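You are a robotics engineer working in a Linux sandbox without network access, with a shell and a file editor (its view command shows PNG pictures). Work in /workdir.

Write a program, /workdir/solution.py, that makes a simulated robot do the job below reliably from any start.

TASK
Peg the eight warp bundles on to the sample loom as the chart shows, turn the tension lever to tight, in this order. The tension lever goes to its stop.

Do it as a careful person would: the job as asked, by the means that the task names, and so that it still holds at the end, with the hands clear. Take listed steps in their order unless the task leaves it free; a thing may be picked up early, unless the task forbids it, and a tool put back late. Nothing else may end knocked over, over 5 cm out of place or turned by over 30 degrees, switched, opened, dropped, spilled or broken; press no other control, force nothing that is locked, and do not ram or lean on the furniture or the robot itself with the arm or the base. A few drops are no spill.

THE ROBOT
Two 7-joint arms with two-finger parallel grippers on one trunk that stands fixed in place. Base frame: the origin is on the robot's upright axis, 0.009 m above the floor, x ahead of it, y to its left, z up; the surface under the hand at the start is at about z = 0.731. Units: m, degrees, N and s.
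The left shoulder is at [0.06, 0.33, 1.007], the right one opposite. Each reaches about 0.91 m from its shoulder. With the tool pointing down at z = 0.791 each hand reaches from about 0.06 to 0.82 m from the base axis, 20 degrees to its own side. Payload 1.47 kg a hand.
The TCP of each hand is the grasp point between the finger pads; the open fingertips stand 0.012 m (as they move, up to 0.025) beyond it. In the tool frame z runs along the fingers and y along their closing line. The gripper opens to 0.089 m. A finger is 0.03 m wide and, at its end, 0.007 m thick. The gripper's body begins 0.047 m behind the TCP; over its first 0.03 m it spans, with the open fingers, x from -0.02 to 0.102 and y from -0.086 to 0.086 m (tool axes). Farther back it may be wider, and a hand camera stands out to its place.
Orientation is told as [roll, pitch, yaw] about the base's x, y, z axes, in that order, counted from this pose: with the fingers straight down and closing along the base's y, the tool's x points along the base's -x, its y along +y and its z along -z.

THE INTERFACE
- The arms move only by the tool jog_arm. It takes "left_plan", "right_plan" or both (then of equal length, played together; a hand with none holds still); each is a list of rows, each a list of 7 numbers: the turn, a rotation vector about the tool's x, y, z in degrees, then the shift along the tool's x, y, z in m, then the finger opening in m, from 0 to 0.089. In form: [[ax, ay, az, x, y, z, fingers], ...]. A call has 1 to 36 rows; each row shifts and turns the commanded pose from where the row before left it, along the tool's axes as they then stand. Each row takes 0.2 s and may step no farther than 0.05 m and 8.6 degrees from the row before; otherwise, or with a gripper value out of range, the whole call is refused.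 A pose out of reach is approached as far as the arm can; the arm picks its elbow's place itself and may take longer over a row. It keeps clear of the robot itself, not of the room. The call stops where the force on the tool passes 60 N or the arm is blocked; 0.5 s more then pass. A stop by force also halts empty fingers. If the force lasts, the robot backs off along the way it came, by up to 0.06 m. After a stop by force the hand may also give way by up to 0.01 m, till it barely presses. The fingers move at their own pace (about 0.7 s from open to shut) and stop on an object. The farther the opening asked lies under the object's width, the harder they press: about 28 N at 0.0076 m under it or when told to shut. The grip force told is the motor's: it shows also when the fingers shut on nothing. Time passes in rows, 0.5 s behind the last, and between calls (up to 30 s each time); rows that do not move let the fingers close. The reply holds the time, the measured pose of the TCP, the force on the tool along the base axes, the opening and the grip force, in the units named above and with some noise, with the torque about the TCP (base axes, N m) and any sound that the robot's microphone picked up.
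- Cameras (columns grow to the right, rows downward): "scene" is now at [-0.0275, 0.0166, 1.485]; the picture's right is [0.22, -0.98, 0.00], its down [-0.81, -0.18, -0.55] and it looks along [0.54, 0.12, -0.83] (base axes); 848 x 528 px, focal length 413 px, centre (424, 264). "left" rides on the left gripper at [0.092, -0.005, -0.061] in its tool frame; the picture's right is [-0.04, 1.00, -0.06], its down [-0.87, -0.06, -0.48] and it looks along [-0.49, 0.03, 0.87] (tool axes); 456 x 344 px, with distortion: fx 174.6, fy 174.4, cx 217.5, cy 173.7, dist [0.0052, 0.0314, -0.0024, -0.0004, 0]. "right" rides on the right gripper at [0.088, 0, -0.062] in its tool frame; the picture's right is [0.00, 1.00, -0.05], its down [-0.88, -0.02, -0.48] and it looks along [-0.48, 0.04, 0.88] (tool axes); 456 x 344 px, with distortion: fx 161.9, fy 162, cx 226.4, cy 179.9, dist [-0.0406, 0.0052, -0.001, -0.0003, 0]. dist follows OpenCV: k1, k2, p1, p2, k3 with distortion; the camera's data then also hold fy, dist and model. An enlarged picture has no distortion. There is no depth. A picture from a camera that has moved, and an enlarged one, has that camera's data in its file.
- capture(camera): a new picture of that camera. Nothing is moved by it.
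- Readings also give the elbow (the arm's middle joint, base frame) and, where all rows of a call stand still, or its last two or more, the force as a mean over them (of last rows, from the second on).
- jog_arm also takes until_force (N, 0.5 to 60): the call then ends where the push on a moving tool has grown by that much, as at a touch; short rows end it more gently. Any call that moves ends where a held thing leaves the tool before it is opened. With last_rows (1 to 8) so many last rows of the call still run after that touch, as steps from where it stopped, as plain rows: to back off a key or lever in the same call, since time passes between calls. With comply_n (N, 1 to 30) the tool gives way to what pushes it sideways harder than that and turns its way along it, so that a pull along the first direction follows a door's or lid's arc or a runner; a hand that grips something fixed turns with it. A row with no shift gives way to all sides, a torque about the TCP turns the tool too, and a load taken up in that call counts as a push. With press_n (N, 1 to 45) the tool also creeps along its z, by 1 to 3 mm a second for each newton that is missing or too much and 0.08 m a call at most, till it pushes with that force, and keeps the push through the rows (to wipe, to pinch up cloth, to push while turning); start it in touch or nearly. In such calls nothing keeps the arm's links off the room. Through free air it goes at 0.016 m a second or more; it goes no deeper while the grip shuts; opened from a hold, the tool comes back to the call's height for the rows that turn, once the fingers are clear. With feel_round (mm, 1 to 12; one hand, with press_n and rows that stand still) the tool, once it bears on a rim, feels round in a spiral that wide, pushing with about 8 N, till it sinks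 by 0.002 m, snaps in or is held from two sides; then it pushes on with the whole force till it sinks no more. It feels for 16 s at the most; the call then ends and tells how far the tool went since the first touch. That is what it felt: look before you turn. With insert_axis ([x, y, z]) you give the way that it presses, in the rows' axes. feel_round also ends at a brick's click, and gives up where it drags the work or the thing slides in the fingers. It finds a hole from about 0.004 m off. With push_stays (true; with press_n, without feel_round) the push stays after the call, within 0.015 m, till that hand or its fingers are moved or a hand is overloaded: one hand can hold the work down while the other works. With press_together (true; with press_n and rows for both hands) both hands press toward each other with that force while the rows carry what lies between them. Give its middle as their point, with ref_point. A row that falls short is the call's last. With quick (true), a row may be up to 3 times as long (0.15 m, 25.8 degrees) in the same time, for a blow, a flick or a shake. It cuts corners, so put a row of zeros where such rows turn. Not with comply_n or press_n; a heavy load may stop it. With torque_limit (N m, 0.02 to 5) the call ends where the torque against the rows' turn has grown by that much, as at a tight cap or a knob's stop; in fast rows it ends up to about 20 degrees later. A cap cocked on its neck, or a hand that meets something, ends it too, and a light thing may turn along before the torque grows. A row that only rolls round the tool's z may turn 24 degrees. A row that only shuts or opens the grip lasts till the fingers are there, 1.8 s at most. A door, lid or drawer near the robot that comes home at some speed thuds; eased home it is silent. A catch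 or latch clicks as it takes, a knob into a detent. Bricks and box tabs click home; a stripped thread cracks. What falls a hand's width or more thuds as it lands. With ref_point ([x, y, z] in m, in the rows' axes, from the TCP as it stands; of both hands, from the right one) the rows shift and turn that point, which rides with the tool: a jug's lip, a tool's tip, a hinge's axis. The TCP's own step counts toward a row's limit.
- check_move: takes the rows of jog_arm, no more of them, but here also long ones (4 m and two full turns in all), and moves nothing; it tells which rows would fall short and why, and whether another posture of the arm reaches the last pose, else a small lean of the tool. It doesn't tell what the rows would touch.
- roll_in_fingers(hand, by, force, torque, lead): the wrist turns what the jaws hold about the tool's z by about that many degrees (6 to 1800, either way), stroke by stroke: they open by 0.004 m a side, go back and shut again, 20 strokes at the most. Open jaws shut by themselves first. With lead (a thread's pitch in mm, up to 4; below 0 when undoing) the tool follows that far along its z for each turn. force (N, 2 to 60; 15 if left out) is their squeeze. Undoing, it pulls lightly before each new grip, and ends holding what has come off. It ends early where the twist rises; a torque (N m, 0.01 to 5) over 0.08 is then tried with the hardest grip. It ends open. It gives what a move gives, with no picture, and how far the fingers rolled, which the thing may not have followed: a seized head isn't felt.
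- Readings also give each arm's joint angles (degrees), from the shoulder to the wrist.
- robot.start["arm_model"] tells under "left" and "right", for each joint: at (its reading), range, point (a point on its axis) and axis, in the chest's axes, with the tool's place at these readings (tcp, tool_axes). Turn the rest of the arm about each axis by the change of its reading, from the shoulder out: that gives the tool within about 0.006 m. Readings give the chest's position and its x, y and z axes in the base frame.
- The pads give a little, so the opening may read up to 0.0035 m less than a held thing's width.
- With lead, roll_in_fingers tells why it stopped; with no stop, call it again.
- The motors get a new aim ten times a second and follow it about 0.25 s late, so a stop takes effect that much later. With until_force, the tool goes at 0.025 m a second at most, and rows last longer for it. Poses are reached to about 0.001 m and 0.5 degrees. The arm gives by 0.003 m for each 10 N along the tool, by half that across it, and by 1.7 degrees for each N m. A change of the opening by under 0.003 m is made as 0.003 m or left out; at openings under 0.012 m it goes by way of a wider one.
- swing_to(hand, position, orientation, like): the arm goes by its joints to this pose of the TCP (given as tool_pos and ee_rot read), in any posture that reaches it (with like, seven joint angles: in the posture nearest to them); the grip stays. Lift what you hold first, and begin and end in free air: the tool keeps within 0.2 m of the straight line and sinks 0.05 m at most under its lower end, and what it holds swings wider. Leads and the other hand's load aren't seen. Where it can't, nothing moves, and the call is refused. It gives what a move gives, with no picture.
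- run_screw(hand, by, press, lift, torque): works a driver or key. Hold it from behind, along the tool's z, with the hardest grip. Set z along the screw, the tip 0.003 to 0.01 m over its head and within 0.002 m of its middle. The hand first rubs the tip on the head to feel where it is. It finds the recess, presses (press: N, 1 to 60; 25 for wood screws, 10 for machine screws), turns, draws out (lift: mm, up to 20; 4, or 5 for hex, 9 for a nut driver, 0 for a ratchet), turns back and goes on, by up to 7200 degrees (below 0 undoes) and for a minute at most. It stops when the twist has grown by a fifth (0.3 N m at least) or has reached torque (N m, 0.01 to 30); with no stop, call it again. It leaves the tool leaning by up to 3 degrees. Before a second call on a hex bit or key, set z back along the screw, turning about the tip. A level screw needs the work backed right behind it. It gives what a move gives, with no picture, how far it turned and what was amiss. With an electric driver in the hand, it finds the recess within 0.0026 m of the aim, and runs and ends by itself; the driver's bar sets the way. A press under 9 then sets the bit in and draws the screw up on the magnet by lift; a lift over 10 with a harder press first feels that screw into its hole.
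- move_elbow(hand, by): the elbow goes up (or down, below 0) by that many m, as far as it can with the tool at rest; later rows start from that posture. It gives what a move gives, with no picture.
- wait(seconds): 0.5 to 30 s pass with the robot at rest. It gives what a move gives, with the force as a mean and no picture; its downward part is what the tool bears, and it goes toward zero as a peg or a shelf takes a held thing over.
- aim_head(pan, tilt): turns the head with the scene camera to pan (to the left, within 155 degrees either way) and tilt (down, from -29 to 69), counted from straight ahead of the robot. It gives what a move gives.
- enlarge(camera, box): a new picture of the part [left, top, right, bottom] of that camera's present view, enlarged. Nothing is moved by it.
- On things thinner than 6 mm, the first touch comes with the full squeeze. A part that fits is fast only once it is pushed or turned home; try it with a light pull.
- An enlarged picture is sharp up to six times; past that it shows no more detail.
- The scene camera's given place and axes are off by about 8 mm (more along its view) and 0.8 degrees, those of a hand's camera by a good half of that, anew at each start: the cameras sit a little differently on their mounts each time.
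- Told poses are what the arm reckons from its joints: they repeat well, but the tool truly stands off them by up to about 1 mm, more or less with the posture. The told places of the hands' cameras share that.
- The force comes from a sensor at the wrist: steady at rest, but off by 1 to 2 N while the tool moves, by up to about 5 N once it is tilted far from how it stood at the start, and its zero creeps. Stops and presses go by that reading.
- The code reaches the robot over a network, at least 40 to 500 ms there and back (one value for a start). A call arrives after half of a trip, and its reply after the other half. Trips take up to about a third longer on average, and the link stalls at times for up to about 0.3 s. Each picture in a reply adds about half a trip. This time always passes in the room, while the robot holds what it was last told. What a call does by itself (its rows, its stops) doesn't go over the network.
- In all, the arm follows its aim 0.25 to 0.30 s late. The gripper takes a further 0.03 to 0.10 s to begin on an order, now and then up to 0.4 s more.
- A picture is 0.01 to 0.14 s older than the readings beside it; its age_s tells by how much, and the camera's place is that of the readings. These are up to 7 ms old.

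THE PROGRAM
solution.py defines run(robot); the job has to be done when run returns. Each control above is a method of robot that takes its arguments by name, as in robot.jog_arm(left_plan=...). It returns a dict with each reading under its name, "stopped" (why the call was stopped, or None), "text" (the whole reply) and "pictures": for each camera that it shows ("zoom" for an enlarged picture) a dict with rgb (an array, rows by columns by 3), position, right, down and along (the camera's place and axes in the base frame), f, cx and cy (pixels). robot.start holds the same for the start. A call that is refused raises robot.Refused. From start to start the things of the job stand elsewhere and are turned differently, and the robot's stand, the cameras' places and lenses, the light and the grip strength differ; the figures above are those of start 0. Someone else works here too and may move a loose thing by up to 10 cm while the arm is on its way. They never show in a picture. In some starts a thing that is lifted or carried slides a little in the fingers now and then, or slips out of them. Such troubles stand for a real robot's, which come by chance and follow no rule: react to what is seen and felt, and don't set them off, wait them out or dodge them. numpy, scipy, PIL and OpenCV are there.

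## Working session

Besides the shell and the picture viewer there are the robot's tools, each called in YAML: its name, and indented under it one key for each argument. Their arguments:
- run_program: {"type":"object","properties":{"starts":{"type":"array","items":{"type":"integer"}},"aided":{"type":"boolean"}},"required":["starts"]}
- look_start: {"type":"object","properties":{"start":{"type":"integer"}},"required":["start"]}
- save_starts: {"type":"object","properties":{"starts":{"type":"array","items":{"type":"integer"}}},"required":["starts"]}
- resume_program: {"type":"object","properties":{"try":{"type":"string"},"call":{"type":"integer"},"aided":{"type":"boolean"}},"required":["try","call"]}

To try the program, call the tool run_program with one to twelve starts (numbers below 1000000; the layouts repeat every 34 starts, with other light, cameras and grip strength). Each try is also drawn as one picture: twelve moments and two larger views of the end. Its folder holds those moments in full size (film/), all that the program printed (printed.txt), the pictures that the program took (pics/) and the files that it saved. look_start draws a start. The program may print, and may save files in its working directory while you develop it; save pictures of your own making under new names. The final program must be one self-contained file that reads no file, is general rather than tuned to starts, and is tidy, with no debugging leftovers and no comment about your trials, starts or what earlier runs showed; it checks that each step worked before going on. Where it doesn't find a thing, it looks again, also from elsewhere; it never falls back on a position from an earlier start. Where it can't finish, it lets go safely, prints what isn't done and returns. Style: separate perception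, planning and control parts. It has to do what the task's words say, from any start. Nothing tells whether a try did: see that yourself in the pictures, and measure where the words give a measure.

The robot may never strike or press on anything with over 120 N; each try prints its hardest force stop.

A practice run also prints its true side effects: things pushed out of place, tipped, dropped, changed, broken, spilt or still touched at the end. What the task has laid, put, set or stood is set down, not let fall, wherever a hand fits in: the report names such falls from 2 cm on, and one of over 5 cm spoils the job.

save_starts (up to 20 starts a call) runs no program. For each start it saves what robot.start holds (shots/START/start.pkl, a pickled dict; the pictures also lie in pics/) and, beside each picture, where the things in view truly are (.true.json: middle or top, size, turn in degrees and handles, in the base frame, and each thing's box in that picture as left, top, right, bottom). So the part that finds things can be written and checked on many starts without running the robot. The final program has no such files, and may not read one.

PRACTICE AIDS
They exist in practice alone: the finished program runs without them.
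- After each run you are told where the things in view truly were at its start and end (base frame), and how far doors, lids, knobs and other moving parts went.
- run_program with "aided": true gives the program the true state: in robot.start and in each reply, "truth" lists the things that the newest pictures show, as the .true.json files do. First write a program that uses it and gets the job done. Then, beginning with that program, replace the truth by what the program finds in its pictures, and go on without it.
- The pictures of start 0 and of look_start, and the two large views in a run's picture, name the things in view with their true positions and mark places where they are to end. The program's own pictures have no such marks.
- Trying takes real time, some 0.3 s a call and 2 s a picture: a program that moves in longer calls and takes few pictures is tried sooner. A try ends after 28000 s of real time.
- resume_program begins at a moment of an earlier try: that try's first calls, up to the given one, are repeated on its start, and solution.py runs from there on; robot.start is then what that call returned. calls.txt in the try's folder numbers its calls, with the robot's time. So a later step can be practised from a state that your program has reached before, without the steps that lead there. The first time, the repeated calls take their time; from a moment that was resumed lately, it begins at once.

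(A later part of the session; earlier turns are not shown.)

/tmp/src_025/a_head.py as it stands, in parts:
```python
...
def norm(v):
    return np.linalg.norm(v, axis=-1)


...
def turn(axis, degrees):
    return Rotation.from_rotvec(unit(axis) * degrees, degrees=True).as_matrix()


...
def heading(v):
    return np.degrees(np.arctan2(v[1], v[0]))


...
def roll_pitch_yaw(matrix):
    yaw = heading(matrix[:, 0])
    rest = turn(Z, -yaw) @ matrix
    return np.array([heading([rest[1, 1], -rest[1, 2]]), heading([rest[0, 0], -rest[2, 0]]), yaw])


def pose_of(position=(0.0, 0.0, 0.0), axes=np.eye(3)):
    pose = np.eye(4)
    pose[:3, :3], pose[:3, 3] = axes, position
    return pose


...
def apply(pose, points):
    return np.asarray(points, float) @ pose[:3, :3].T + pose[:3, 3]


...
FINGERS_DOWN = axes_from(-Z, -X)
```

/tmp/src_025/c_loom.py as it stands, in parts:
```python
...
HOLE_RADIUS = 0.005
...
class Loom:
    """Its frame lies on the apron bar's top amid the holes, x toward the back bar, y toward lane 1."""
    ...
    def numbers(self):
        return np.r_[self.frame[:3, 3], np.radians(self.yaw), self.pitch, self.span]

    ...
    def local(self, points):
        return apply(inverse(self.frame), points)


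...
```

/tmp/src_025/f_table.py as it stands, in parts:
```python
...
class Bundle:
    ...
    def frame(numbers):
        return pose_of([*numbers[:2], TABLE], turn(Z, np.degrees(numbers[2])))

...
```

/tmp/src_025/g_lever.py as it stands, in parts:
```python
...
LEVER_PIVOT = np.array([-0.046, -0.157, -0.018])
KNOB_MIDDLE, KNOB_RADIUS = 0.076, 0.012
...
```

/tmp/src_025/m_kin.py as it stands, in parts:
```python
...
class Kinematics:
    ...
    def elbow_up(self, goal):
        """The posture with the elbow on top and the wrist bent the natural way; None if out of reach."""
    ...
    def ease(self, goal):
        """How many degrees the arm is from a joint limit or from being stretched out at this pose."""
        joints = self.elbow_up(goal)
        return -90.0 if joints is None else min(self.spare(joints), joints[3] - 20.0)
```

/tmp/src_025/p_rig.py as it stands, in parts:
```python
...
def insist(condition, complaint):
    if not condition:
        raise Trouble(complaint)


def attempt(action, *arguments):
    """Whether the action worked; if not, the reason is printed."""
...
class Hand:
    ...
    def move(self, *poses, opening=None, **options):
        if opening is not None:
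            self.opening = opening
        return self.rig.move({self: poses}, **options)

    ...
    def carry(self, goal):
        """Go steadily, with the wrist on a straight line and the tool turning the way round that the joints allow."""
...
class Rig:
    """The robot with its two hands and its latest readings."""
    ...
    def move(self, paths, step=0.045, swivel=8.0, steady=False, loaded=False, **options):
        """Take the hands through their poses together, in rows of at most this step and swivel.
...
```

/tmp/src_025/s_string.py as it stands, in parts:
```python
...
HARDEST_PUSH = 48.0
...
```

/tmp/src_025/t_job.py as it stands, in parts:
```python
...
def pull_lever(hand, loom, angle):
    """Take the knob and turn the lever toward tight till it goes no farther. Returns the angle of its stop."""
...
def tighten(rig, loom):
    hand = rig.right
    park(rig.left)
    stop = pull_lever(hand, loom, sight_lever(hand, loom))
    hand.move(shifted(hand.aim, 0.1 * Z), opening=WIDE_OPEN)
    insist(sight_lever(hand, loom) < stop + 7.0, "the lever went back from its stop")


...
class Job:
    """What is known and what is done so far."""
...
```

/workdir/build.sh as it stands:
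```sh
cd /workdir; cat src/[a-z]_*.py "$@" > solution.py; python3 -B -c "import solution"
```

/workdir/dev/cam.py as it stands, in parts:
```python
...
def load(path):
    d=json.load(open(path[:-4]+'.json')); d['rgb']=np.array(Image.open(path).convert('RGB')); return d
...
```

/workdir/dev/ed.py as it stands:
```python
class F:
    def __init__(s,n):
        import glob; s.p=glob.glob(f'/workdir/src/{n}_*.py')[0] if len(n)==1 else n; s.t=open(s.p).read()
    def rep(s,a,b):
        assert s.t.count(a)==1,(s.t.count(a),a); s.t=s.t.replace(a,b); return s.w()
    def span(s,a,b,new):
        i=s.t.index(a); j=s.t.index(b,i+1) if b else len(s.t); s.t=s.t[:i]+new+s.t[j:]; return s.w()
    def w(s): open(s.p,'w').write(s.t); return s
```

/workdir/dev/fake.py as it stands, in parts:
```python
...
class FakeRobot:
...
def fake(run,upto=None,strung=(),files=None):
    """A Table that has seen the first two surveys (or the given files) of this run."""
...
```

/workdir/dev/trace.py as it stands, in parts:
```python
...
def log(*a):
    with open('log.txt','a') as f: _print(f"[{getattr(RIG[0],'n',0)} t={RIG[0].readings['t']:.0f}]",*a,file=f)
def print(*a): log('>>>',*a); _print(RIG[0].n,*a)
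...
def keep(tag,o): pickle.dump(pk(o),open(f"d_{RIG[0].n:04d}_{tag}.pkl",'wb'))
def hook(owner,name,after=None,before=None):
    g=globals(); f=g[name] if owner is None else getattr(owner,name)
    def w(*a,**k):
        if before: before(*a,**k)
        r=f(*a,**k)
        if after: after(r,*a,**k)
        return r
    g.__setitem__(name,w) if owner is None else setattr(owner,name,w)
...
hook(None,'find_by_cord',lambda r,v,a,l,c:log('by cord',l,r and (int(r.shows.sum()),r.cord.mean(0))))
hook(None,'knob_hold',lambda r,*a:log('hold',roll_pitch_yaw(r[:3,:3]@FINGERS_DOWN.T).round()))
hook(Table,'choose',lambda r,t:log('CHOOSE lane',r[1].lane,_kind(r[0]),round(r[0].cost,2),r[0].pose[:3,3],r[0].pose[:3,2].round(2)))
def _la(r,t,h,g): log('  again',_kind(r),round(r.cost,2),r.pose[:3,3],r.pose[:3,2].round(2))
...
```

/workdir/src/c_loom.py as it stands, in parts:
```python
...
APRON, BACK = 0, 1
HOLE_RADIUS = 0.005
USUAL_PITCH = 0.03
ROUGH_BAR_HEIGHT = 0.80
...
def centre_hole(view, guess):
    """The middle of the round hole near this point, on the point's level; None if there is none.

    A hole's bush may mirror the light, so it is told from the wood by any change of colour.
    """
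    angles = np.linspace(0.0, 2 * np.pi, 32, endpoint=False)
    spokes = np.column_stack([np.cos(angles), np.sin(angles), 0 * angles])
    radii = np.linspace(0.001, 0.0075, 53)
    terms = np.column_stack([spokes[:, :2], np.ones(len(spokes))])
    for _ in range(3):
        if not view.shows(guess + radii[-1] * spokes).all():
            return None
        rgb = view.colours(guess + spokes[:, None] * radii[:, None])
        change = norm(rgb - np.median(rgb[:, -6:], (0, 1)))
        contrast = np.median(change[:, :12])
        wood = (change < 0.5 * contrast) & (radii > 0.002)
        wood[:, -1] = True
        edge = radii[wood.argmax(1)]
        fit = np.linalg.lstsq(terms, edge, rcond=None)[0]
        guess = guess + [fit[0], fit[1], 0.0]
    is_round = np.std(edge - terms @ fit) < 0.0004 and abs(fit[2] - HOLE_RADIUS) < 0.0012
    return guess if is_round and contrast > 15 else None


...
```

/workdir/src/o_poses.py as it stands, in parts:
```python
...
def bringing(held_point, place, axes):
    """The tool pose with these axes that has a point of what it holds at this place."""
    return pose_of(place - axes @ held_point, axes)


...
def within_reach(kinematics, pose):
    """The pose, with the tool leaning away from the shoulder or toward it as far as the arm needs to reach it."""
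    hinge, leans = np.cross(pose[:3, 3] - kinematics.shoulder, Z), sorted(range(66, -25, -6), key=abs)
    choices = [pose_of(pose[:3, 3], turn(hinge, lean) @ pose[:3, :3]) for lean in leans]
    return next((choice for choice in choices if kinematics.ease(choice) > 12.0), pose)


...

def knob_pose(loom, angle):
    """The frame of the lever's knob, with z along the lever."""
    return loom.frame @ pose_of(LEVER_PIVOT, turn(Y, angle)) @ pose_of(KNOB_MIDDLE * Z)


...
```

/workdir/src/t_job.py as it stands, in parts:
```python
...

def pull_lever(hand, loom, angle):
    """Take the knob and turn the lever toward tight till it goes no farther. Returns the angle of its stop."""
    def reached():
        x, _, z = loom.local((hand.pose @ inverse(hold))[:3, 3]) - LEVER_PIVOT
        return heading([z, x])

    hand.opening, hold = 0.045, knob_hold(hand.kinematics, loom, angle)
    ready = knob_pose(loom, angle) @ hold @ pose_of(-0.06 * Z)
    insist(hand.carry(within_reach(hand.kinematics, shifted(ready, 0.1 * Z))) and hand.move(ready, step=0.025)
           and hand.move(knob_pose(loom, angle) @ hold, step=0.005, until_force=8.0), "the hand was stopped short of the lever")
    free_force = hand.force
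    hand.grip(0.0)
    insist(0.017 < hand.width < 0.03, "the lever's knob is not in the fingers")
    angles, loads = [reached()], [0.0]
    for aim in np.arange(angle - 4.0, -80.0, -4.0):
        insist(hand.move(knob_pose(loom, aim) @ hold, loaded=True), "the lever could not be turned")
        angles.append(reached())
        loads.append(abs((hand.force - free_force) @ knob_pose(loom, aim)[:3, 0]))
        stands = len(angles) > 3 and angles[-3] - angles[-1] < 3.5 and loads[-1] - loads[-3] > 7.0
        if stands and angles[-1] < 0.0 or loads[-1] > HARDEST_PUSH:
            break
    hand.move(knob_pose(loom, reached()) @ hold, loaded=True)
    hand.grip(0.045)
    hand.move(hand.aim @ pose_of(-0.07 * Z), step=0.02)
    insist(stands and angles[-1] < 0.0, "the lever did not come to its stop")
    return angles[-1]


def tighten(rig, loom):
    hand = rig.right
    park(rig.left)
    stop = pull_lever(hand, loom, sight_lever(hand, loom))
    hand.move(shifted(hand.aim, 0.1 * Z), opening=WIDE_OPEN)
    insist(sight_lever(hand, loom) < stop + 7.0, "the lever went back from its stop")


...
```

```bash
cd /workdir && cat dev/t_lever.py dev/t_util.py; cat > /tmp/k_lev.py <<'E'
exec(open('/workdir/dev/fake.py').read())
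rig=Rig(FakeRobot(pickle.load(open('/workdir/shots/0/start.pkl','rb'))))
k=rig.right.kinematics
for x,y,yaw in itertools.product((0.30,0.38,0.47),(-0.03,0.1,0.22),(-8,8)):
    loom=Loom(pose_of([x,y,0.815],turn(Z,yaw)),0.03,0.23)
    out=[]
    for roll,lean in ((0,0),(90,0),(90,-15),(90,15),(60,0),(45,0)):
        h=pose_of(axes=turn(Z, roll) @ turn(Y, lean)) @ pose_of(0.006 * Z, FINGERS_DOWN)
        out.append([round(min(k.ease(knob_pose(loom, at) @ h @ pose_of(-back * Z)) for back in (0,0.07))) for at in (38,0,-30)])
    print(x,y,yaw,out)
E
python3 /tmp/k_lev.py
```

```text
def run(robot):
    rig=resumed(robot,0,(None,None)); L,R=rig.hands; loom=calib0(rig); out=[]
    try:
        rig.move({h:[shifted(h.aim,0.1*Z)] for h in rig.hands})
        L.swing(pose_of([0.42,0.45,1.06],turn(Z,-60)@FINGERS_DOWN))
        piv=np.array([-0.046,-0.157,-0.018])
        def at(a): return loom.frame@pose_of(piv,turn(Y,a))@pose_of(0.082*Z,FINGERS_DOWN)
        R.swing(at(35)@pose_of(-0.08*Z)); out.append(R.look(loom.point(-0.02,-0.15,0.02),0.07))
        R.move(at(35),opening=0.04,step=0.015); R.grip(0); st(R)
        f0=R.reading('force')
        for a in range(30,-90,-5):
            R.move(at(a),loaded=True); f=R.reading('force'); p=loom.local(R.pose[:3,3])-piv
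            print(a,round(heading([p[2],p[0]]),1),round(norm(p)*1000,1),(f@R.pose[:3,:3]).round(1),rig.readings.get('heard'))
            if abs((f@R.pose[:3,:3])[0])>20: break
        R.move(R.pose,loaded=True); R.grip(0.04); R.move(R.aim@pose_of(-0.06*Z)); out.append(R.look(loom.point(-0.02,-0.15,0.02),0.09))
        t=loom.point(0,-0.12,0); R.swing(R.viewpoint(t,0.3,loom.yaw+90,30,loom.yaw+90)); out.append(R.look(t,0.15))
    finally: dump('out',out)
np.set_printoptions(precision=4, suppress=True, linewidth=200)
import pickle, time
def pk(o):
    if isinstance(o,View): return dict(view=1,rgb=np.clip(o.rgb,0,255).astype(np.uint8),pose=o.pose,f=o.f,centre=o.centre)
    if isinstance(o,(list,tuple)): return [pk(x) for x in o]
    if isinstance(o,dict): return {k:pk(x) for k,x in o.items()}
    return o
def dump(name,o): pickle.dump(pk(o),open(name+'.pkl','wb'))
def wheel(s,elev,roll):
    e=np.radians(elev)
    return axes_from([0,-s*np.cos(e),np.sin(e)],[0,s*np.sin(e),np.cos(e)])@turn(Z,s*roll)
def calib0(rig):
    rig.left.correction=pose_of([0,0.0044,0.0041],Rotation.from_rotvec([-0.2,-0.12,-0.05],degrees=True).as_matrix())
    rig.right.correction=pose_of([-0.0057,0.002,-0.0061],Rotation.from_rotvec([-0.05,0.24,0.19],degrees=True).as_matrix())
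    return Loom.from_numbers(np.array([0.4236,0.1719,0.8053,0.007,0.03,0.2297]))
def st(h,tag=''): print(tag,h.name,h.rig.readings['t'],h.pose[:3,3],'w',h.width,'F',h.reading('force'),'q',h.joints.round().astype(int),h.rig.readings['stopped'] or '',[l for l in h.rig.readings['text'].split('\n') if 'sound' in l or 'hear' in l])
def hang_guesses(p): return [Peg(p,Z)]+[Peg(p,turn(Z,a)@turn(X,14)@Z) for a in range(0,360,45)]
HELD=Peg(np.array([-0.0105,0,0.039]),turn(Y,-20)@Z)
def inhand(p): return [p.at(HEAD_MIDDLE)[1]/0.001,p.axis[1]/0.03]
def catch(h,P,out):
    s=h.side; rig=h.rig
    for k in range(8):
        vs=[h.look(P,0.05) for _ in range(3)]
        fs=[seek_peg(v,hang_guesses(P),0.035) for v in vs]
        sw=max(a[0].gap(b[0]) for a in fs for b in fs); print('swing',round(sw*1000,1),[round(f[1],2) for f in fs],fs[0][0])
        if sw<0.006: break
        rig.wait(8)
    peg=fs[-1][0]; out.append((vs[-1],peg.seat,peg.axis))
    def grasp(peg):
        elev=np.clip(heading([-s*peg.axis[1],peg.axis[2]])-20,58,80); ax=wheel(s,elev,-180)
        return pose_of(peg.at(HEAD_MIDDLE)-ax@HELD.at(HEAD_MIDDLE),ax)
    g=grasp(peg); pre=g@pose_of(-0.04*Z)
    h.move(pre,opening=0.06); st(h,'pre')
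    v=h.look(peg.ends,0.02); p2,sc=seek_peg(v,[peg],0.015); print('below',p2,sc); out.append((v,p2.seat,p2.axis))
    p3,sc=fit_peg([v,vs[-1]],p2); print('both',p3,sc)
    h.move(grasp(p3)); h.grip(0); st(h,'caught')
    return inspect(h,out)
def inspect(h,out):
    T=h.pose; v=h.look(HELD.moved(T).ends,0.015)
    p,sc=seek_peg(v.seen_from(inverse(T)@v.pose),[Peg(HELD.at(HEAD_MIDDLE)-HEAD_MIDDLE*a,a) for a in [turn(Y,t)@HELD.axis for t in (0,-12,12)]],0.012,inhand)
    print('held',h.name,p,round(sc,2)); q=p.moved(T); out.append((v,q.seat,q.axis)); return p
def resumed(robot,s,openings=(0,0)):
    class P:
        start=pickle.load(open(f'/workdir/shots/{s}/start.pkl','rb'))
        def __getattr__(self,n): return getattr(robot,n)
    rig=Rig(P()); rig.wait(0.5)
    for h,o in zip(rig.hands,openings): h.aim=h.pose; h.opening=h.width if o is None else o
    return rig
0.3 -0.03 -8 [[13, 12, -90], [42, 12, -90], [35, -90, -90], [48, 21, 12], [36, 6, -90], [21, -90, -90]]
0.3 -0.03 8 [[5, 16, -90], [54, 16, -90], [50, 12, -90], [57, 22, -90], [45, 16, -90], [30, 15, -90]]
0.3 0.1 -8 [[24, 28, 23], [53, 19, 21], [43, 16, 11], [48, 12, 19], [24, -90, 23], [9, 16, 23]]
0.3 0.1 8 [[16, 31, 13], [63, 31, -90], [60, 23, -90], [58, 29, -90], [33, 12, 13], [18, -90, 13]]
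0.3 0.22 -8 [[34, 49, 47], [44, 10, 22], [54, 17, 29], [38, 7, 17], [14, 10, 47], [-90, 25, 47]]
0.3 0.22 8 [[25, 48, 36], [53, 32, 5], [61, 40, -90], [33, 23, 5], [23, -90, 35], [8, -90, 36]]
0.38 -0.03 -8 [[12, 22, -90], [58, 22, -90], [52, 15, -90], [61, 31, -90], [37, 16, -90], [22, -90, -90]]
0.38 -0.03 8 [[-90, 12, -90], [71, 28, -90], [68, 25, -90], [70, 33, 8], [46, 28, -90], [31, 23, -90]]
0.38 0.1 -8 [[23, 37, 26], [56, 29, 10], [59, 27, 6], [50, 20, 10], [26, -90, 26], [11, 6, 26]]
0.38 0.1 8 [[13, 29, 18], [58, 42, -90], [70, 35, -90], [45, 37, -90], [35, 21, 13], [20, 6, 18]]
0.38 0.22 -8 [[32, 57, 49], [46, 19, 14], [54, 30, 19], [32, 14, 10], [16, -90, 44], [-90, 16, 49]]
0.38 0.22 8 [[23, 40, 39], [25, 40, -90], [53, 50, -90], [-90, 31, -90], [23, 10, 25], [8, -90, 39]]
0.47 -0.03 -8 [[11, 27, 13], [65, 37, -90], [72, 31, -90], [55, 38, -90], [38, 23, 9], [23, 8, 13]]
0.47 -0.03 8 [[-90, 7, 10], [42, 44, 10], [49, 42, 7], [37, 48, 9], [42, 43, 6], [33, 28, -90]]
0.47 0.1 -8 [[22, 42, 33], [52, 38, -90], [63, 41, -90], [27, 28, -90], [26, 8, 29], [11, -90, 33]]
0.47 0.1 8 [[-90, 22, 26], [-90, 56, 5], [36, 51, 15], [-90, 44, -90], [-90, 28, -90], [-90, 13, 17]]
0.47 0.22 -8 [[22, 52, 54], [22, 27, 5], [53, 40, 9], [-90, 21, -90], [13, -90, 35], [-90, 7, 50]]
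0.47 0.22 8 [[-90, 32, 46], [-90, 48, -90], [-90, 63, -90], [-90, 38, -90], [-90, 18, 15], [-90, -90, 30]]
```

```bash
cd /workdir && cat > /tmp/k_lev.py <<'E'
exec(open('/workdir/dev/fake.py').read())
rig=Rig(FakeRobot(pickle.load(open('/workdir/shots/0/start.pkl','rb'))))
k=rig.right.kinematics; print(k.limits)
for x,y,yaw in itertools.product((0.30,0.38,0.47),(-0.03,0.1,0.22),(-8,8)):
    loom=Loom(pose_of([x,y,0.815],turn(Z,yaw)),0.03,0.23)
    out=[]
    for roll,lean,lx in ((90,0,0),(90,10,0),(90,0,-15),(90,0,15),(105,0,0),(-90,0,0)):
        ax=turn(Z,yaw)@turn(Y,lean)@turn(X,lx)@turn(Z,roll)@FINGERS_DOWN
        out.append([round(min(k.ease(pose_of(knob_pose(loom, at)[:3,3]+back*Z,ax)) for back in (0,0.07))) for at in (38,-36)])
    print(x,y,yaw,out,k.elbow_up(pose_of(knob_pose(loom, 30)[:3,3],turn(Z,yaw+90)@FINGERS_DOWN)).round())
E
python3 /tmp/k_lev.py
```

```text
[[-175.  175.]
 [-116.  118.]
 [-175.  175.]
 [  -3.  181.]
 [-175.  175.]
 [ -95.  178.]
 [-175.  175.]]
0.3 -0.03 -8 [[15, 5], [21, 10], [24, 16], [7, -90], [15, 5], [15, 5]] [ 35. -36.   0. 167.   0.  49. 133.]
0.3 -0.03 8 [[21, 7], [29, 15], [27, 14], [18, -90], [21, 7], [21, 7]] [ 29. -27.   0. 161.   0.  46. 111.]
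0.3 0.1 -8 [[26, 11], [35, 22], [17, 6], [20, 12], [31, 24], [31, 24]] [ 53. -14.   0. 151.   0.  44. 151.]
0.3 0.1 8 [[36, 24], [44, 30], [33, 24], [29, 15], [36, 24], [36, 24]] [ 47.  -9.   0. 146.   0.  44. 129.]
0.3 0.22 -8 [[16, 4], [25, 15], [11, -90], [25, 9], [31, 19], [51, 46]] [ 62.   4.   0. 130.   0.  45. 160.]
0.3 0.22 8 [[37, 27], [43, 36], [27, 19], [46, 33], [52, 42], [56, 44]] [ 57.   8.   0. 126.   0.  46. 139.]
0.38 -0.03 -8 [[27, 15], [35, 21], [35, 24], [21, 6], [27, 15], [27, 15]] [ 27. -19.   0. 155.   0.  44. 125.]
0.38 -0.03 8 [[35, 19], [44, 27], [39, 24], [33, 16], [35, 19], [35, 19]] [ 23. -11.   0. 148.   0.  44. 105.]
0.38 0.1 -8 [[34, 23], [42, 33], [24, 15], [32, 20], [41, 32], [41, 31]] [ 44.  -4.   0. 140.   0.  44. 142.]
0.38 0.1 8 [[48, 33], [57, 41], [40, 33], [42, 26], [48, 33], [48, 33]] [ 39.   1.   0. 134.   0.  45. 121.]
0.38 0.22 -8 [[24, 14], [32, 23], [18, 9], [35, 22], [39, 29], [61, 52]] [ 54.  11.   0. 121.   0.  48. 152.]
0.38 0.22 8 [[44, 36], [49, 43], [34, 26], [58, 42], [59, 51], [67, 52]] [ 50.  16.   0. 115.   0.  49. 132.]
0.47 -0.03 -8 [[43, 28], [52, 36], [41, 34], [38, 22], [43, 28], [43, 28]] [ 21.  -3.   0. 139.   0.  44. 119.]
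0.47 -0.03 8 [[52, 34], [62, 43], [56, 38], [51, 32], [52, 34], [52, 34]] [ 19.   4.   0. 131.   0.  45. 101.]
0.47 0.1 -8 [[42, 33], [48, 41], [31, 23], [47, 33], [56, 43], [56, 43]] [ 36.   8.   0. 126.   0.  46. 134.]
0.47 0.1 8 [[61, 47], [64, 55], [47, 41], [59, 41], [65, 47], [65, 47]] [ 33.  14.   0. 118.   0.  48. 115.]
0.47 0.22 -8 [[32, 23], [38, 31], [25, 17], [43, 34], [47, 38], [75, 63]] [ 46.  21.   0. 107.   0.  52. 144.]
0.47 0.22 8 [[51, 45], [54, 50], [41, 34], [64, 56], [66, 60], [72, 65]] [ 43.  27.   0.  99.   0.  55. 125.]
```

```bash
cd /workdir && python3 - <<'E'
exec(open('dev/ed.py').read())
F('c').rep("abs(fit[2] - HOLE_RADIUS) < 0.0012","0.0028 < fit[2] < 0.0062").rep("HOLE_RADIUS = 0.005\n","")
F('o').span('def knob_pose(',None,'''KNOB_IN_HAND = np.array([0.0, -0.015, 0.007])   # in tool axes: against the pad of the far finger
ASTRIDE = 0.06


def lever_pose(loom, angle):
    """The tool pose, astride the knob, that has drawn the lever to this angle."""
    knob = apply(loom.frame, LEVER_PIVOT + KNOB_MIDDLE * turn(Y, angle) @ Z)
    return bringing(KNOB_IN_HAND, knob, loom.frame[:3, :3] @ turn(Y, 10.0) @ turn(Z, 90.0) @ FINGERS_DOWN)


''')
F('t').span('def pull_lever(','def tighten(','''def pull_lever(hand, loom, angle):
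    """Draw the lever by its knob toward tight till it goes no farther. Returns the angle of its stop."""
    def reached():
        x, _, z = loom.local(apply(hand.pose, KNOB_IN_HAND)) - LEVER_PIVOT
        return heading([z, x])

    def beside(angle, height):
        return lever_pose(loom, angle) @ pose_of(KNOB_IN_HAND * Y - height * Z)

    hand.opening = ASTRIDE
    insist(hand.carry(within_reach(hand.kinematics, beside(angle, 0.15))) and hand.move(beside(angle, 0.05), step=0.025)
           and hand.move(beside(angle, 0.0), step=0.005, until_force=8.0), "the hand was stopped short of the lever")
    free_force, angles, loads = hand.force, [], []
    for aim in np.arange(angle + 4.0, -50.0, -2.0):
        insist(hand.move(lever_pose(loom, aim), loaded=True), "the lever could not be turned")
        angles.append(reached())
        loads.append(norm(hand.force - free_force))
        stands = len(angles) > 2 and angles[-3] - angles[-1] < 2.0 and loads[-1] - loads[-3] > 10.0
        if stands and angles[-1] < 0.0 or loads[-1] > HARDEST_PUSH:
            break
    hand.move(beside(angles[-1], 0.0), beside(angles[-1], 0.07), step=0.015)
    insist(stands and angles[-1] < 0.0, "the lever did not come to its stop")
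    return angles[-1]


''')
t=F('/workdir/dev/trace.py')
t.rep("hook(None,'knob_hold',lambda r,*a:log('hold',roll_pitch_yaw(r[:3,:3]@FINGERS_DOWN.T).round()))\n","""def _lp(loom,angle):
    f=sys._getframe(2)
    if f.f_code.co_name=='beside' and f.f_locals['height']==0.07:
        l=f.f_back.f_locals; log('loads',' '.join(f'{a:.1f}:{b:.0f}' for a,b in zip(l['angles'],l['loads'])))
hook(None,'lever_pose',before=_lp)
hook(None,'sight_holes',lambda r,v,l:log('  holes',len(r)))
hook(None,'find_loom',lambda r,v,l:log('  find_loom',r and r.numbers()))
hook(None,'read_chart',lambda r,v:(log('  chart',None if r is None else r.round().astype(int).tolist()),keep('chart',v)))
""")
E
grep -n HOLE_RADIUS src/*.py; cat > dev/t_setup.py <<'E'


def run(robot):
    job = Job(Rig(robot))
    ok = attempt(job.look_round) and attempt(tighten, job.rig, job.loom)
    if ok: attempt(job.table.choose)
    print('ok' if ok else 'FAILED')
E
sh build.sh dev/trace.py dev/t_setup.py
```

```text
(no output)
```

run_program:
  starts: [13,21,35,44,45,46]

```text
start 13: the program ran to its end; ended at 101 s after 81 calls; force stops 0; side effects: none; picture: runs/026_start13/film.png
truly, at the start (base frame, m): warp bundle middle [0.562, 0.319, 0.741]; warp peg middle [0.62, 0.248, 0.74], turned -1.0 degrees; warp peg middle [0.59, 0.383, 0.74], turned 158.0 degrees; warp bundle middle [0.397, -0.298, 0.739]; warp peg middle [0.402, -0.38, 0.74], turned 177.0 degrees; warp peg middle [0.368, -0.265, 0.75], turned -79.0 degrees; warp bundle middle [0.477, 0.523, 0.745]; warp peg middle [0.359, 0.52, 0.746], turned -33.0 degrees; warp peg middle [0.586, 0.542, 0.74], turned -124.0 degrees; warp bundle middle [0.468, -0.126, 0.741]; warp peg middle [0.506, -0.113, 0.746], turned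 -121.0 degrees; warp peg middle [0.434, -0.092, 0.742], turned 130.0 degrees; warp bundle middle [0.541, 0.601, 0.738]; warp peg middle [0.48, 0.622, 0.74], turned 74.0 degrees; warp peg middle [0.562, 0.609, 0.74], turned 169.0 degrees; warp bundle middle [0.455, -0.345, 0.735]
truly, at the end (base frame, m): warp bundle middle [0.562, 0.319, 0.741]; warp peg middle [0.62, 0.248, 0.74], turned -1.0 degrees; warp peg middle [0.59, 0.383, 0.74], turned 158.0 degrees; warp bundle middle [0.397, -0.298, 0.739]; warp peg middle [0.402, -0.38, 0.74], turned 177.0 degrees; warp peg middle [0.368, -0.265, 0.75], turned -79.0 degrees; warp bundle middle [0.477, 0.523, 0.745]; warp peg middle [0.359, 0.52, 0.746], turned -33.0 degrees; warp peg middle [0.586, 0.542, 0.74], turned -124.0 degrees; warp bundle middle [0.468, -0.126, 0.741]; warp peg middle [0.506, -0.113, 0.746], turned -121.0 degrees; warp peg middle [0.434, -0.092, 0.742], turned 130.0 degrees; warp bundle middle [0.541, 0.601, 0.738]; warp peg middle [0.48, 0.622, 0.74], turned 74.0 degrees; warp peg middle [0.562, 0.609, 0.74], turned 169.0 degrees; warp bundle middle [0.455, -0.345, 0.735]
80 Setback: the lever did not come to its stop.
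80 FAILED

start 21: the program ran to its end; ended at 92 s after 80 calls; force stops 0; side effects: none; picture: runs/026_start21/film.png
truly, at the start (base frame, m): warp bundle middle [0.46, 0.373, 0.744]; warp peg middle [0.467, 0.428, 0.748], turned -9.0 degrees; warp peg middle [0.492, 0.39, 0.748], turned 148.0 degrees; warp bundle middle [0.588, -0.312, 0.748]; warp peg middle [0.477, -0.316, 0.748], turned 133.0 degrees; warp peg middle [0.685, -0.265, 0.742], turned -103.0 degrees; warp bundle middle [0.443, 0.576, 0.737]; warp peg middle [0.456, 0.556, 0.742], turned -54.0 degrees; warp peg middle [0.473, 0.595, 0.743], turned -92.0 degrees; warp bundle middle [0.552, -0.162, 0.744]; warp peg middle [0.489, -0.1, 0.742], turned 86.0 degrees; warp peg middle [0.623, -0.134, 0.742], turned 80.0 degrees; warp bundle middle [0.593, 0.412, 0.749]; warp peg middle [0.611, 0.313, 0.742], turned -171.0 degrees; warp peg middle [0.613, 0.521, 0.742], turned 75.0 degrees; warp bundle middle [0.523, -0.33, 0.742]
truly, at the end (base frame, m): warp bundle middle [0.46, 0.373, 0.744]; warp peg middle [0.467, 0.428, 0.748], turned -9.0 degrees; warp peg middle [0.492, 0.39, 0.748], turned 148.0 degrees; warp bundle middle [0.588, -0.312, 0.748]; warp peg middle [0.477, -0.316, 0.748], turned 133.0 degrees; warp peg middle [0.685, -0.265, 0.742], turned -103.0 degrees; warp bundle middle [0.443, 0.576, 0.737]; warp peg middle [0.456, 0.556, 0.742], turned -54.0 degrees; warp peg middle [0.473, 0.595, 0.743], turned -92.0 degrees; warp bundle middle [0.552, -0.162, 0.744]; warp peg middle [0.489, -0.1, 0.742], turned 86.0 degrees; warp peg middle [0.623, -0.134, 0.742], turned 80.0 degrees; warp bundle middle [0.593, 0.412, 0.749]; warp peg middle [0.611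, 0.313, 0.742], turned -171.0 degrees; warp peg middle [0.613, 0.521, 0.742], turned 75.0 degrees; warp bundle middle [0.523, -0.33, 0.742]
80 Setback: the lever did not come to its stop.
80 FAILED

start 35: the program ran to its end; ended at 98 s after 78 calls; force stops 0; side effects: none; picture: runs/026_start35/film.png
truly, at the start (base frame, m): warp bundle middle [0.478, 0.448, 0.739]; warp peg middle [0.416, 0.471, 0.744], turned 61.0 degrees; warp peg middle [0.531, 0.511, 0.744], turned 11.0 degrees; warp bundle middle [0.627, -0.246, 0.747]; warp peg middle [0.553, -0.262, 0.744], turned 16.0 degrees; warp peg middle [0.731, -0.244, 0.738], turned -70.0 degrees; warp bundle middle [0.448, 0.361, 0.734]; warp peg middle [0.333, 0.373, 0.738], turned 169.0 degrees; warp peg middle [0.565, 0.354, 0.738], turned -47.0 degrees; warp bundle middle [0.58, -0.246, 0.74]; warp peg middle [0.609, -0.332, 0.738], turned -58.0 degrees; warp peg middle [0.605, -0.223, 0.744], turned -28.0 degrees; warp bundle middle [0.539, 0.388, 0.737]; warp peg middle [0.421, 0.41, 0.744], turned 129.0 degrees; warp peg middle [0.654, 0.354, 0.738], turned -150.0 degrees; warp bundle middle [0.543, -0.164, 0.742]
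truly, at the end (base frame, m): warp bundle middle [0.478, 0.448, 0.739]; warp peg middle [0.416, 0.471, 0.744], turned 61.0 degrees; warp peg middle [0.531, 0.511, 0.744], turned 11.0 degrees; warp bundle middle [0.627, -0.246, 0.747]; warp peg middle [0.553, -0.262, 0.744], turned 16.0 degrees; warp peg middle [0.731, -0.244, 0.738], turned -70.0 degrees; warp bundle middle [0.448, 0.361, 0.734]; warp peg middle [0.333, 0.373, 0.738], turned 169.0 degrees; warp peg middle [0.565, 0.354, 0.738], turned -47.0 degrees; warp bundle middle [0.58, -0.246, 0.74]; warp peg middle [0.609, -0.332, 0.738], turned -58.0 degrees; warp peg middle [0.605, -0.223, 0.744], turned -28.0 degrees; warp bundle middle [0.539, 0.388, 0.737]; warp peg middle [0.421, 0.41, 0.744], turned 129.0 degrees; warp peg middle [0.654, 0.354, 0.738], turned -150.0 degrees; warp bundle middle [0.543, -0.164, 0.742]
78 Setback: the lever did not come to its stop.
78 FAILED

start 44: the program ran to its end; ended at 122 s after 96 calls; force stops 0; side effects: none; picture: runs/026_start44/film.png
truly, at the start (base frame, m): warp bundle middle [0.515, 0.423, 0.746]; warp peg middle [0.612, 0.416, 0.741], turned 162.0 degrees; warp peg middle [0.482, 0.48, 0.741], turned 29.0 degrees; warp bundle middle [0.511, -0.382, 0.746]; warp peg middle [0.424, -0.337, 0.747], turned -160.0 degrees; warp peg middle [0.62, -0.405, 0.741], turned -87.0 degrees; warp bundle middle [0.442, 0.445, 0.74]; warp peg middle [0.479, 0.336, 0.747], turned 120.0 degrees; warp peg middle [0.387, 0.547, 0.741], turned -78.0 degrees; warp bundle middle [0.357, -0.274, 0.747]; warp peg middle [0.416, -0.197, 0.741], turned 112.0 degrees; warp peg middle [0.26, -0.298, 0.741], turned 18.0 degrees; warp bundle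 middle [0.381, 0.197, 0.736]; warp peg middle [0.493, 0.184, 0.741], turned -89.0 degrees; warp peg middle [0.263, 0.216, 0.741], turned -106.0 degrees; warp bundle middle [0.339, -0.411, 0.74]
truly, at the end (base frame, m): warp bundle middle [0.515, 0.423, 0.746]; warp peg middle [0.612, 0.416, 0.741], turned 162.0 degrees; warp peg middle [0.482, 0.48, 0.741], turned 29.0 degrees; warp bundle middle [0.511, -0.382, 0.746]; warp peg middle [0.424, -0.337, 0.747], turned -160.0 degrees; warp peg middle [0.62, -0.405, 0.741], turned -87.0 degrees; warp bundle middle [0.442, 0.445, 0.74]; warp peg middle [0.479, 0.336, 0.747], turned 120.0 degrees; warp peg middle [0.387, 0.547, 0.741], turned -78.0 degrees; warp bundle middle [0.357, -0.274, 0.747]; warp peg middle [0.416, -0.197, 0.741], turned 112.0 degrees; warp peg middle [0.26, -0.298, 0.741], turned 18.0 degrees; warp bundle middle [0.381, 0.197, 0.736]; warp peg middle [0.493, 0.184, 0.741], turned -89.0 degrees; warp peg middle [0.263, 0.216, 0.741], turned -106.0 degrees; warp bundle middle [0.339, -0.411, 0.74]
96 ok

start 45: the program ran to its end; ended at 101 s after 78 calls; force stops 0; side effects: none; picture: runs/026_start45/film.png
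truly, at the start (base frame, m): warp bundle middle [0.603, 0.466, 0.745]; warp peg middle [0.497, 0.483, 0.746], turned 111.0 degrees; warp peg middle [0.699, 0.444, 0.74], turned -1.0 degrees; warp bundle middle [0.595, -0.034, 0.735]; warp peg middle [0.683, -0.01, 0.74], turned 94.0 degrees; warp peg middle [0.575, -0.021, 0.745], turned -7.0 degrees; warp bundle middle [0.714, 0.342, 0.735]; warp peg middle [0.707, 0.357, 0.74], turned -61.0 degrees; warp peg middle [0.732, 0.333, 0.744], turned 52.0 degrees; warp bundle middle [0.632, -0.148, 0.745]; warp peg middle [0.555, -0.189, 0.746], turned -168.0 degrees; warp peg middle [0.732, -0.166, 0.74], turned -166.0 degrees; warp bundle middle [0.58, 0.529, 0.741]; warp peg middle [0.52, 0.445, 0.746], turned 129.0 degrees; warp peg middle [0.61, 0.598, 0.74], turned 98.0 degrees; warp bundle middle [0.447, -0.08, 0.742]
truly, at the end (base frame, m): warp bundle middle [0.603, 0.466, 0.745]; warp peg middle [0.497, 0.483, 0.746], turned 111.0 degrees; warp peg middle [0.699, 0.444, 0.74], turned -1.0 degrees; warp bundle middle [0.595, -0.034, 0.735]; warp peg middle [0.683, -0.01, 0.74], turned 94.0 degrees; warp peg middle [0.575, -0.021, 0.745], turned -7.0 degrees; warp bundle middle [0.714, 0.342, 0.735]; warp peg middle [0.707, 0.357, 0.74], turned -61.0 degrees; warp peg middle [0.732, 0.333, 0.744], turned 52.0 degrees; warp bundle middle [0.632, -0.148, 0.745]; warp peg middle [0.555, -0.189, 0.746], turned -168.0 degrees; warp peg middle [0.732, -0.166, 0.74], turned -166.0 degrees; warp bundle middle [0.58, 0.529, 0.741]; warp peg middle [0.52, 0.445, 0.746], turned 129.0 degrees; warp peg middle [0.61, 0.598, 0.74], turned 98.0 degrees; warp bundle middle [0.447, -0.08, 0.742]
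78 Setback: the lever did not come to its stop.
78 FAILED

start 46: the program ran to its end; ended at 121 s after 78 calls; force stops 0; side effects: none; picture: runs/026_start46/film.png
truly, at the start (base frame, m): warp bundle middle [0.436, 0.402, 0.748]; warp peg middle [0.422, 0.396, 0.753], turned 61.0 degrees; warp peg middle [0.512, 0.43, 0.753], turned 81.0 degrees; warp bundle middle [0.269, -0.23, 0.753]; warp peg middle [0.23, -0.241, 0.747], turned -141.0 degrees; warp peg middle [0.245, -0.189, 0.747], turned 87.0 degrees; warp bundle middle [0.484, 0.471, 0.75]; warp peg middle [0.378, 0.437, 0.753], turned 135.0 degrees; warp peg middle [0.588, 0.476, 0.747], turned -7.0 degrees; warp bundle middle [0.413, -0.265, 0.748]; warp peg middle [0.337, -0.321, 0.753], turned -43.0 degrees; warp peg middle [0.481, -0.235, 0.753], turned 0.0 degrees; warp bundle middle [0.383, 0.525, 0.744]; warp peg middle [0.285, 0.581, 0.747], turned 107.0 degrees; warp peg middle [0.484, 0.477, 0.753], turned -96.0 degrees; warp bundle middle [0.42, -0.436, 0.742]
truly, at the end (base frame, m): warp bundle middle [0.436, 0.402, 0.748]; warp peg middle [0.422, 0.396, 0.753], turned 61.0 degrees; warp peg middle [0.512, 0.43, 0.753], turned 81.0 degrees; warp bundle middle [0.269, -0.23, 0.753]; warp peg middle [0.23, -0.241, 0.747], turned -141.0 degrees; warp peg middle [0.245, -0.189, 0.747], turned 87.0 degrees; warp bundle middle [0.484, 0.471, 0.75]; warp peg middle [0.378, 0.437, 0.753], turned 135.0 degrees; warp peg middle [0.588, 0.476, 0.747], turned -7.0 degrees; warp bundle middle [0.413, -0.265, 0.748]; warp peg middle [0.337, -0.321, 0.753], turned -43.0 degrees; warp peg middle [0.481, -0.235, 0.753], turned 0.0 degrees; warp bundle middle [0.383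, 0.525, 0.744]; warp peg middle [0.285, 0.581, 0.747], turned 107.0 degrees; warp peg middle [0.484, 0.477, 0.753], turned -96.0 degrees; warp bundle middle [0.42, -0.436, 0.742]
78 Setback: the lever did not come to its stop.
78 FAILED
```

```bash
cd /workdir && for r in runs/026_*; do echo $r $(grep holes $r/log.txt | awk '{print $NF}'); grep -E "loads|lever|!" $r/log.txt | cut -c1-420; done
```

```text
runs/026_start13 14 16 16 15 13 16 15 16 16 16
[21 t=40]   ! astray measure_loom right [-0.0023 -0.0088  0.0083] [ 0.909  -1.9069  3.3393] [ 69.6  15.9   9.9 115.8 -57.3  63.6 113.8] t: 39.7|left_tool_pos: [0.4203, 0.4401, 1.0997]|left_ee_rot: [0.0, 0.0, -60.0]|left_force: [-0.2, 0.2, -0.3]|left_torque: [-0.03, -0.02, -0.01]|left_gripper_width: 0.0889|left_grip_force: 0.0|left_joi
[31 t=53] lever 35.0
[79 t=99] loads 39.2:0 37.1:0 34.7:0 32.8:1 32.1:4 30.4:5 28.1:4 26.4:4 24.3:5 22.6:5 20.5:5 18.6:4 16.8:5 14.7:4 12.3:4 10.4:4 8.5:5 6.9:5 5.1:5 3.0:5 1.3:5 -0.6:5 -2.9:5 -5.1:5 -6.8:5 -9.2:5 -11.0:4 -13.2:5 -15.4:5 -16.9:5 -19.4:5 -20.6:6 -22.4:6 -24.1:6 -25.5:8 -25.8:11 -26.1:15 -26.6:18 -26.9:22 -27.3:26 -27.6:29 -27.9:31 -28.4:35 -28.8:39 -29.2:41
[80 t=101] >>> Setback: the lever did not come to its stop.
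runs/026_start21 14 15 16 15 14 16 16 16 15 16
[32 t=47] lever 34.0
[79 t=90] loads 38.3:1 35.8:1 34.1:1 32.9:3 31.0:3 29.3:3 27.4:4 25.2:4 23.3:4 21.3:4 20.0:4 17.9:5 15.9:4 13.8:4 12.0:4 10.0:4 8.4:5 6.8:5 4.7:6 2.8:5 0.7:5 -1.7:5 -3.4:5 -5.6:4 -7.0:4 -9.4:5 -11.7:4 -13.2:4 -15.7:5 -17.7:4 -19.3:4 -21.2:4 -22.9:5 -24.6:5 -25.7:7 -26.1:10 -26.4:13 -26.9:16 -27.1:19 -27.4:23 -27.8:25 -28.1:28 -28.4:31 -28.6:34
[80 t=92] >>> Setback: the lever did not come to its stop.
runs/026_start35 14 16 16 14 15 15 15 16 14 13
[30 t=50] lever 34.0
[77 t=96] loads 37.5:0 35.4:0 34.0:0 32.3:3 30.9:4 28.9:4 27.2:4 25.2:5 22.9:5 21.1:5 19.1:4 17.1:4 15.4:4 13.4:4 11.6:4 9.1:4 7.9:5 6.1:5 3.6:5 2.5:5 -0.0:4 -1.6:5 -4.4:4 -5.9:4 -7.9:4 -10.0:4 -11.7:4 -13.8:4 -15.4:4 -17.8:4 -20.4:4 -21.3:5 -22.9:6 -24.7:5 -25.6:7 -25.9:9 -26.5:13 -26.8:15 -27.1:18 -27.4:20 -27.5:23 -27.8:25 -28.2:28 -28.5:30
[78 t=98] >>> Setback: the lever did not come to its stop.
runs/026_start44 14 13 16 15 14 15 14 16 14 14
[32 t=51] lever 36.0
[77 t=97] loads 40.3:0 38.1:0 36.1:0 34.0:0 32.6:3 31.1:4 28.9:4 26.9:4 25.3:4 23.3:5 21.6:5 19.4:6 17.7:6 15.4:5 13.5:6 11.5:5 10.2:5 8.0:6 6.5:7 4.8:7 2.4:6 0.6:6 -1.2:6 -3.5:5 -5.6:5 -7.8:5 -9.8:5 -11.4:5 -13.2:5 -15.3:5 -17.3:5 -19.2:5 -21.6:5 -23.1:6 -25.1:6 -25.4:10 -26.0:14 -26.5:18 -26.8:22 -27.2:26 -27.4:29 -28.0:36
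[81 t=102] lever -24.0
runs/026_start45 15 16 16 16 14 16 15 16 14 16
[30 t=50] lever 34.0
[77 t=98] loads 37.9:0 36.4:0 34.1:0 32.9:2 30.8:4 28.8:4 27.3:4 24.9:4 23.3:5 21.6:5 19.8:5 17.8:5 15.8:5 14.1:5 11.8:5 10.0:4 8.4:6 6.5:6 4.8:6 2.4:6 0.7:5 -1.5:5 -3.5:5 -5.5:5 -7.7:5 -9.8:4 -11.6:5 -13.4:4 -15.9:4 -17.6:4 -19.2:4 -21.7:4 -22.7:6 -24.7:5 -25.9:7 -26.2:10 -26.3:12 -26.7:15 -26.9:17 -27.1:20 -27.7:23 -27.8:25 -28.1:28 -28.3:30
[78 t=100] >>> Setback: the lever did not come to its stop.
runs/026_start46 16 16 16 15 16 15 15 16 13 14
[30 t=60] lever 34.0
[77 t=118] loads 37.7:0 36.1:0 33.7:1 32.6:3 30.9:3 28.8:4 27.0:4 25.1:4 23.2:4 21.6:4 19.4:5 17.7:5 15.6:5 13.8:5 11.4:4 9.7:4 7.8:5 6.0:5 4.1:5 2.1:5 0.0:5 -2.0:5 -3.9:5 -5.9:4 -8.0:5 -9.9:4 -11.6:4 -13.5:5 -15.4:4 -17.7:4 -19.9:5 -21.7:5 -22.9:6 -25.2:6 -25.6:9 -26.3:14 -26.7:18 -26.9:21 -27.4:26 -27.8:29 -28.2:33 -28.8:38 -29.2:42 -29.3:45
[78 t=121] >>> Setback: the lever did not come to its stop.
```

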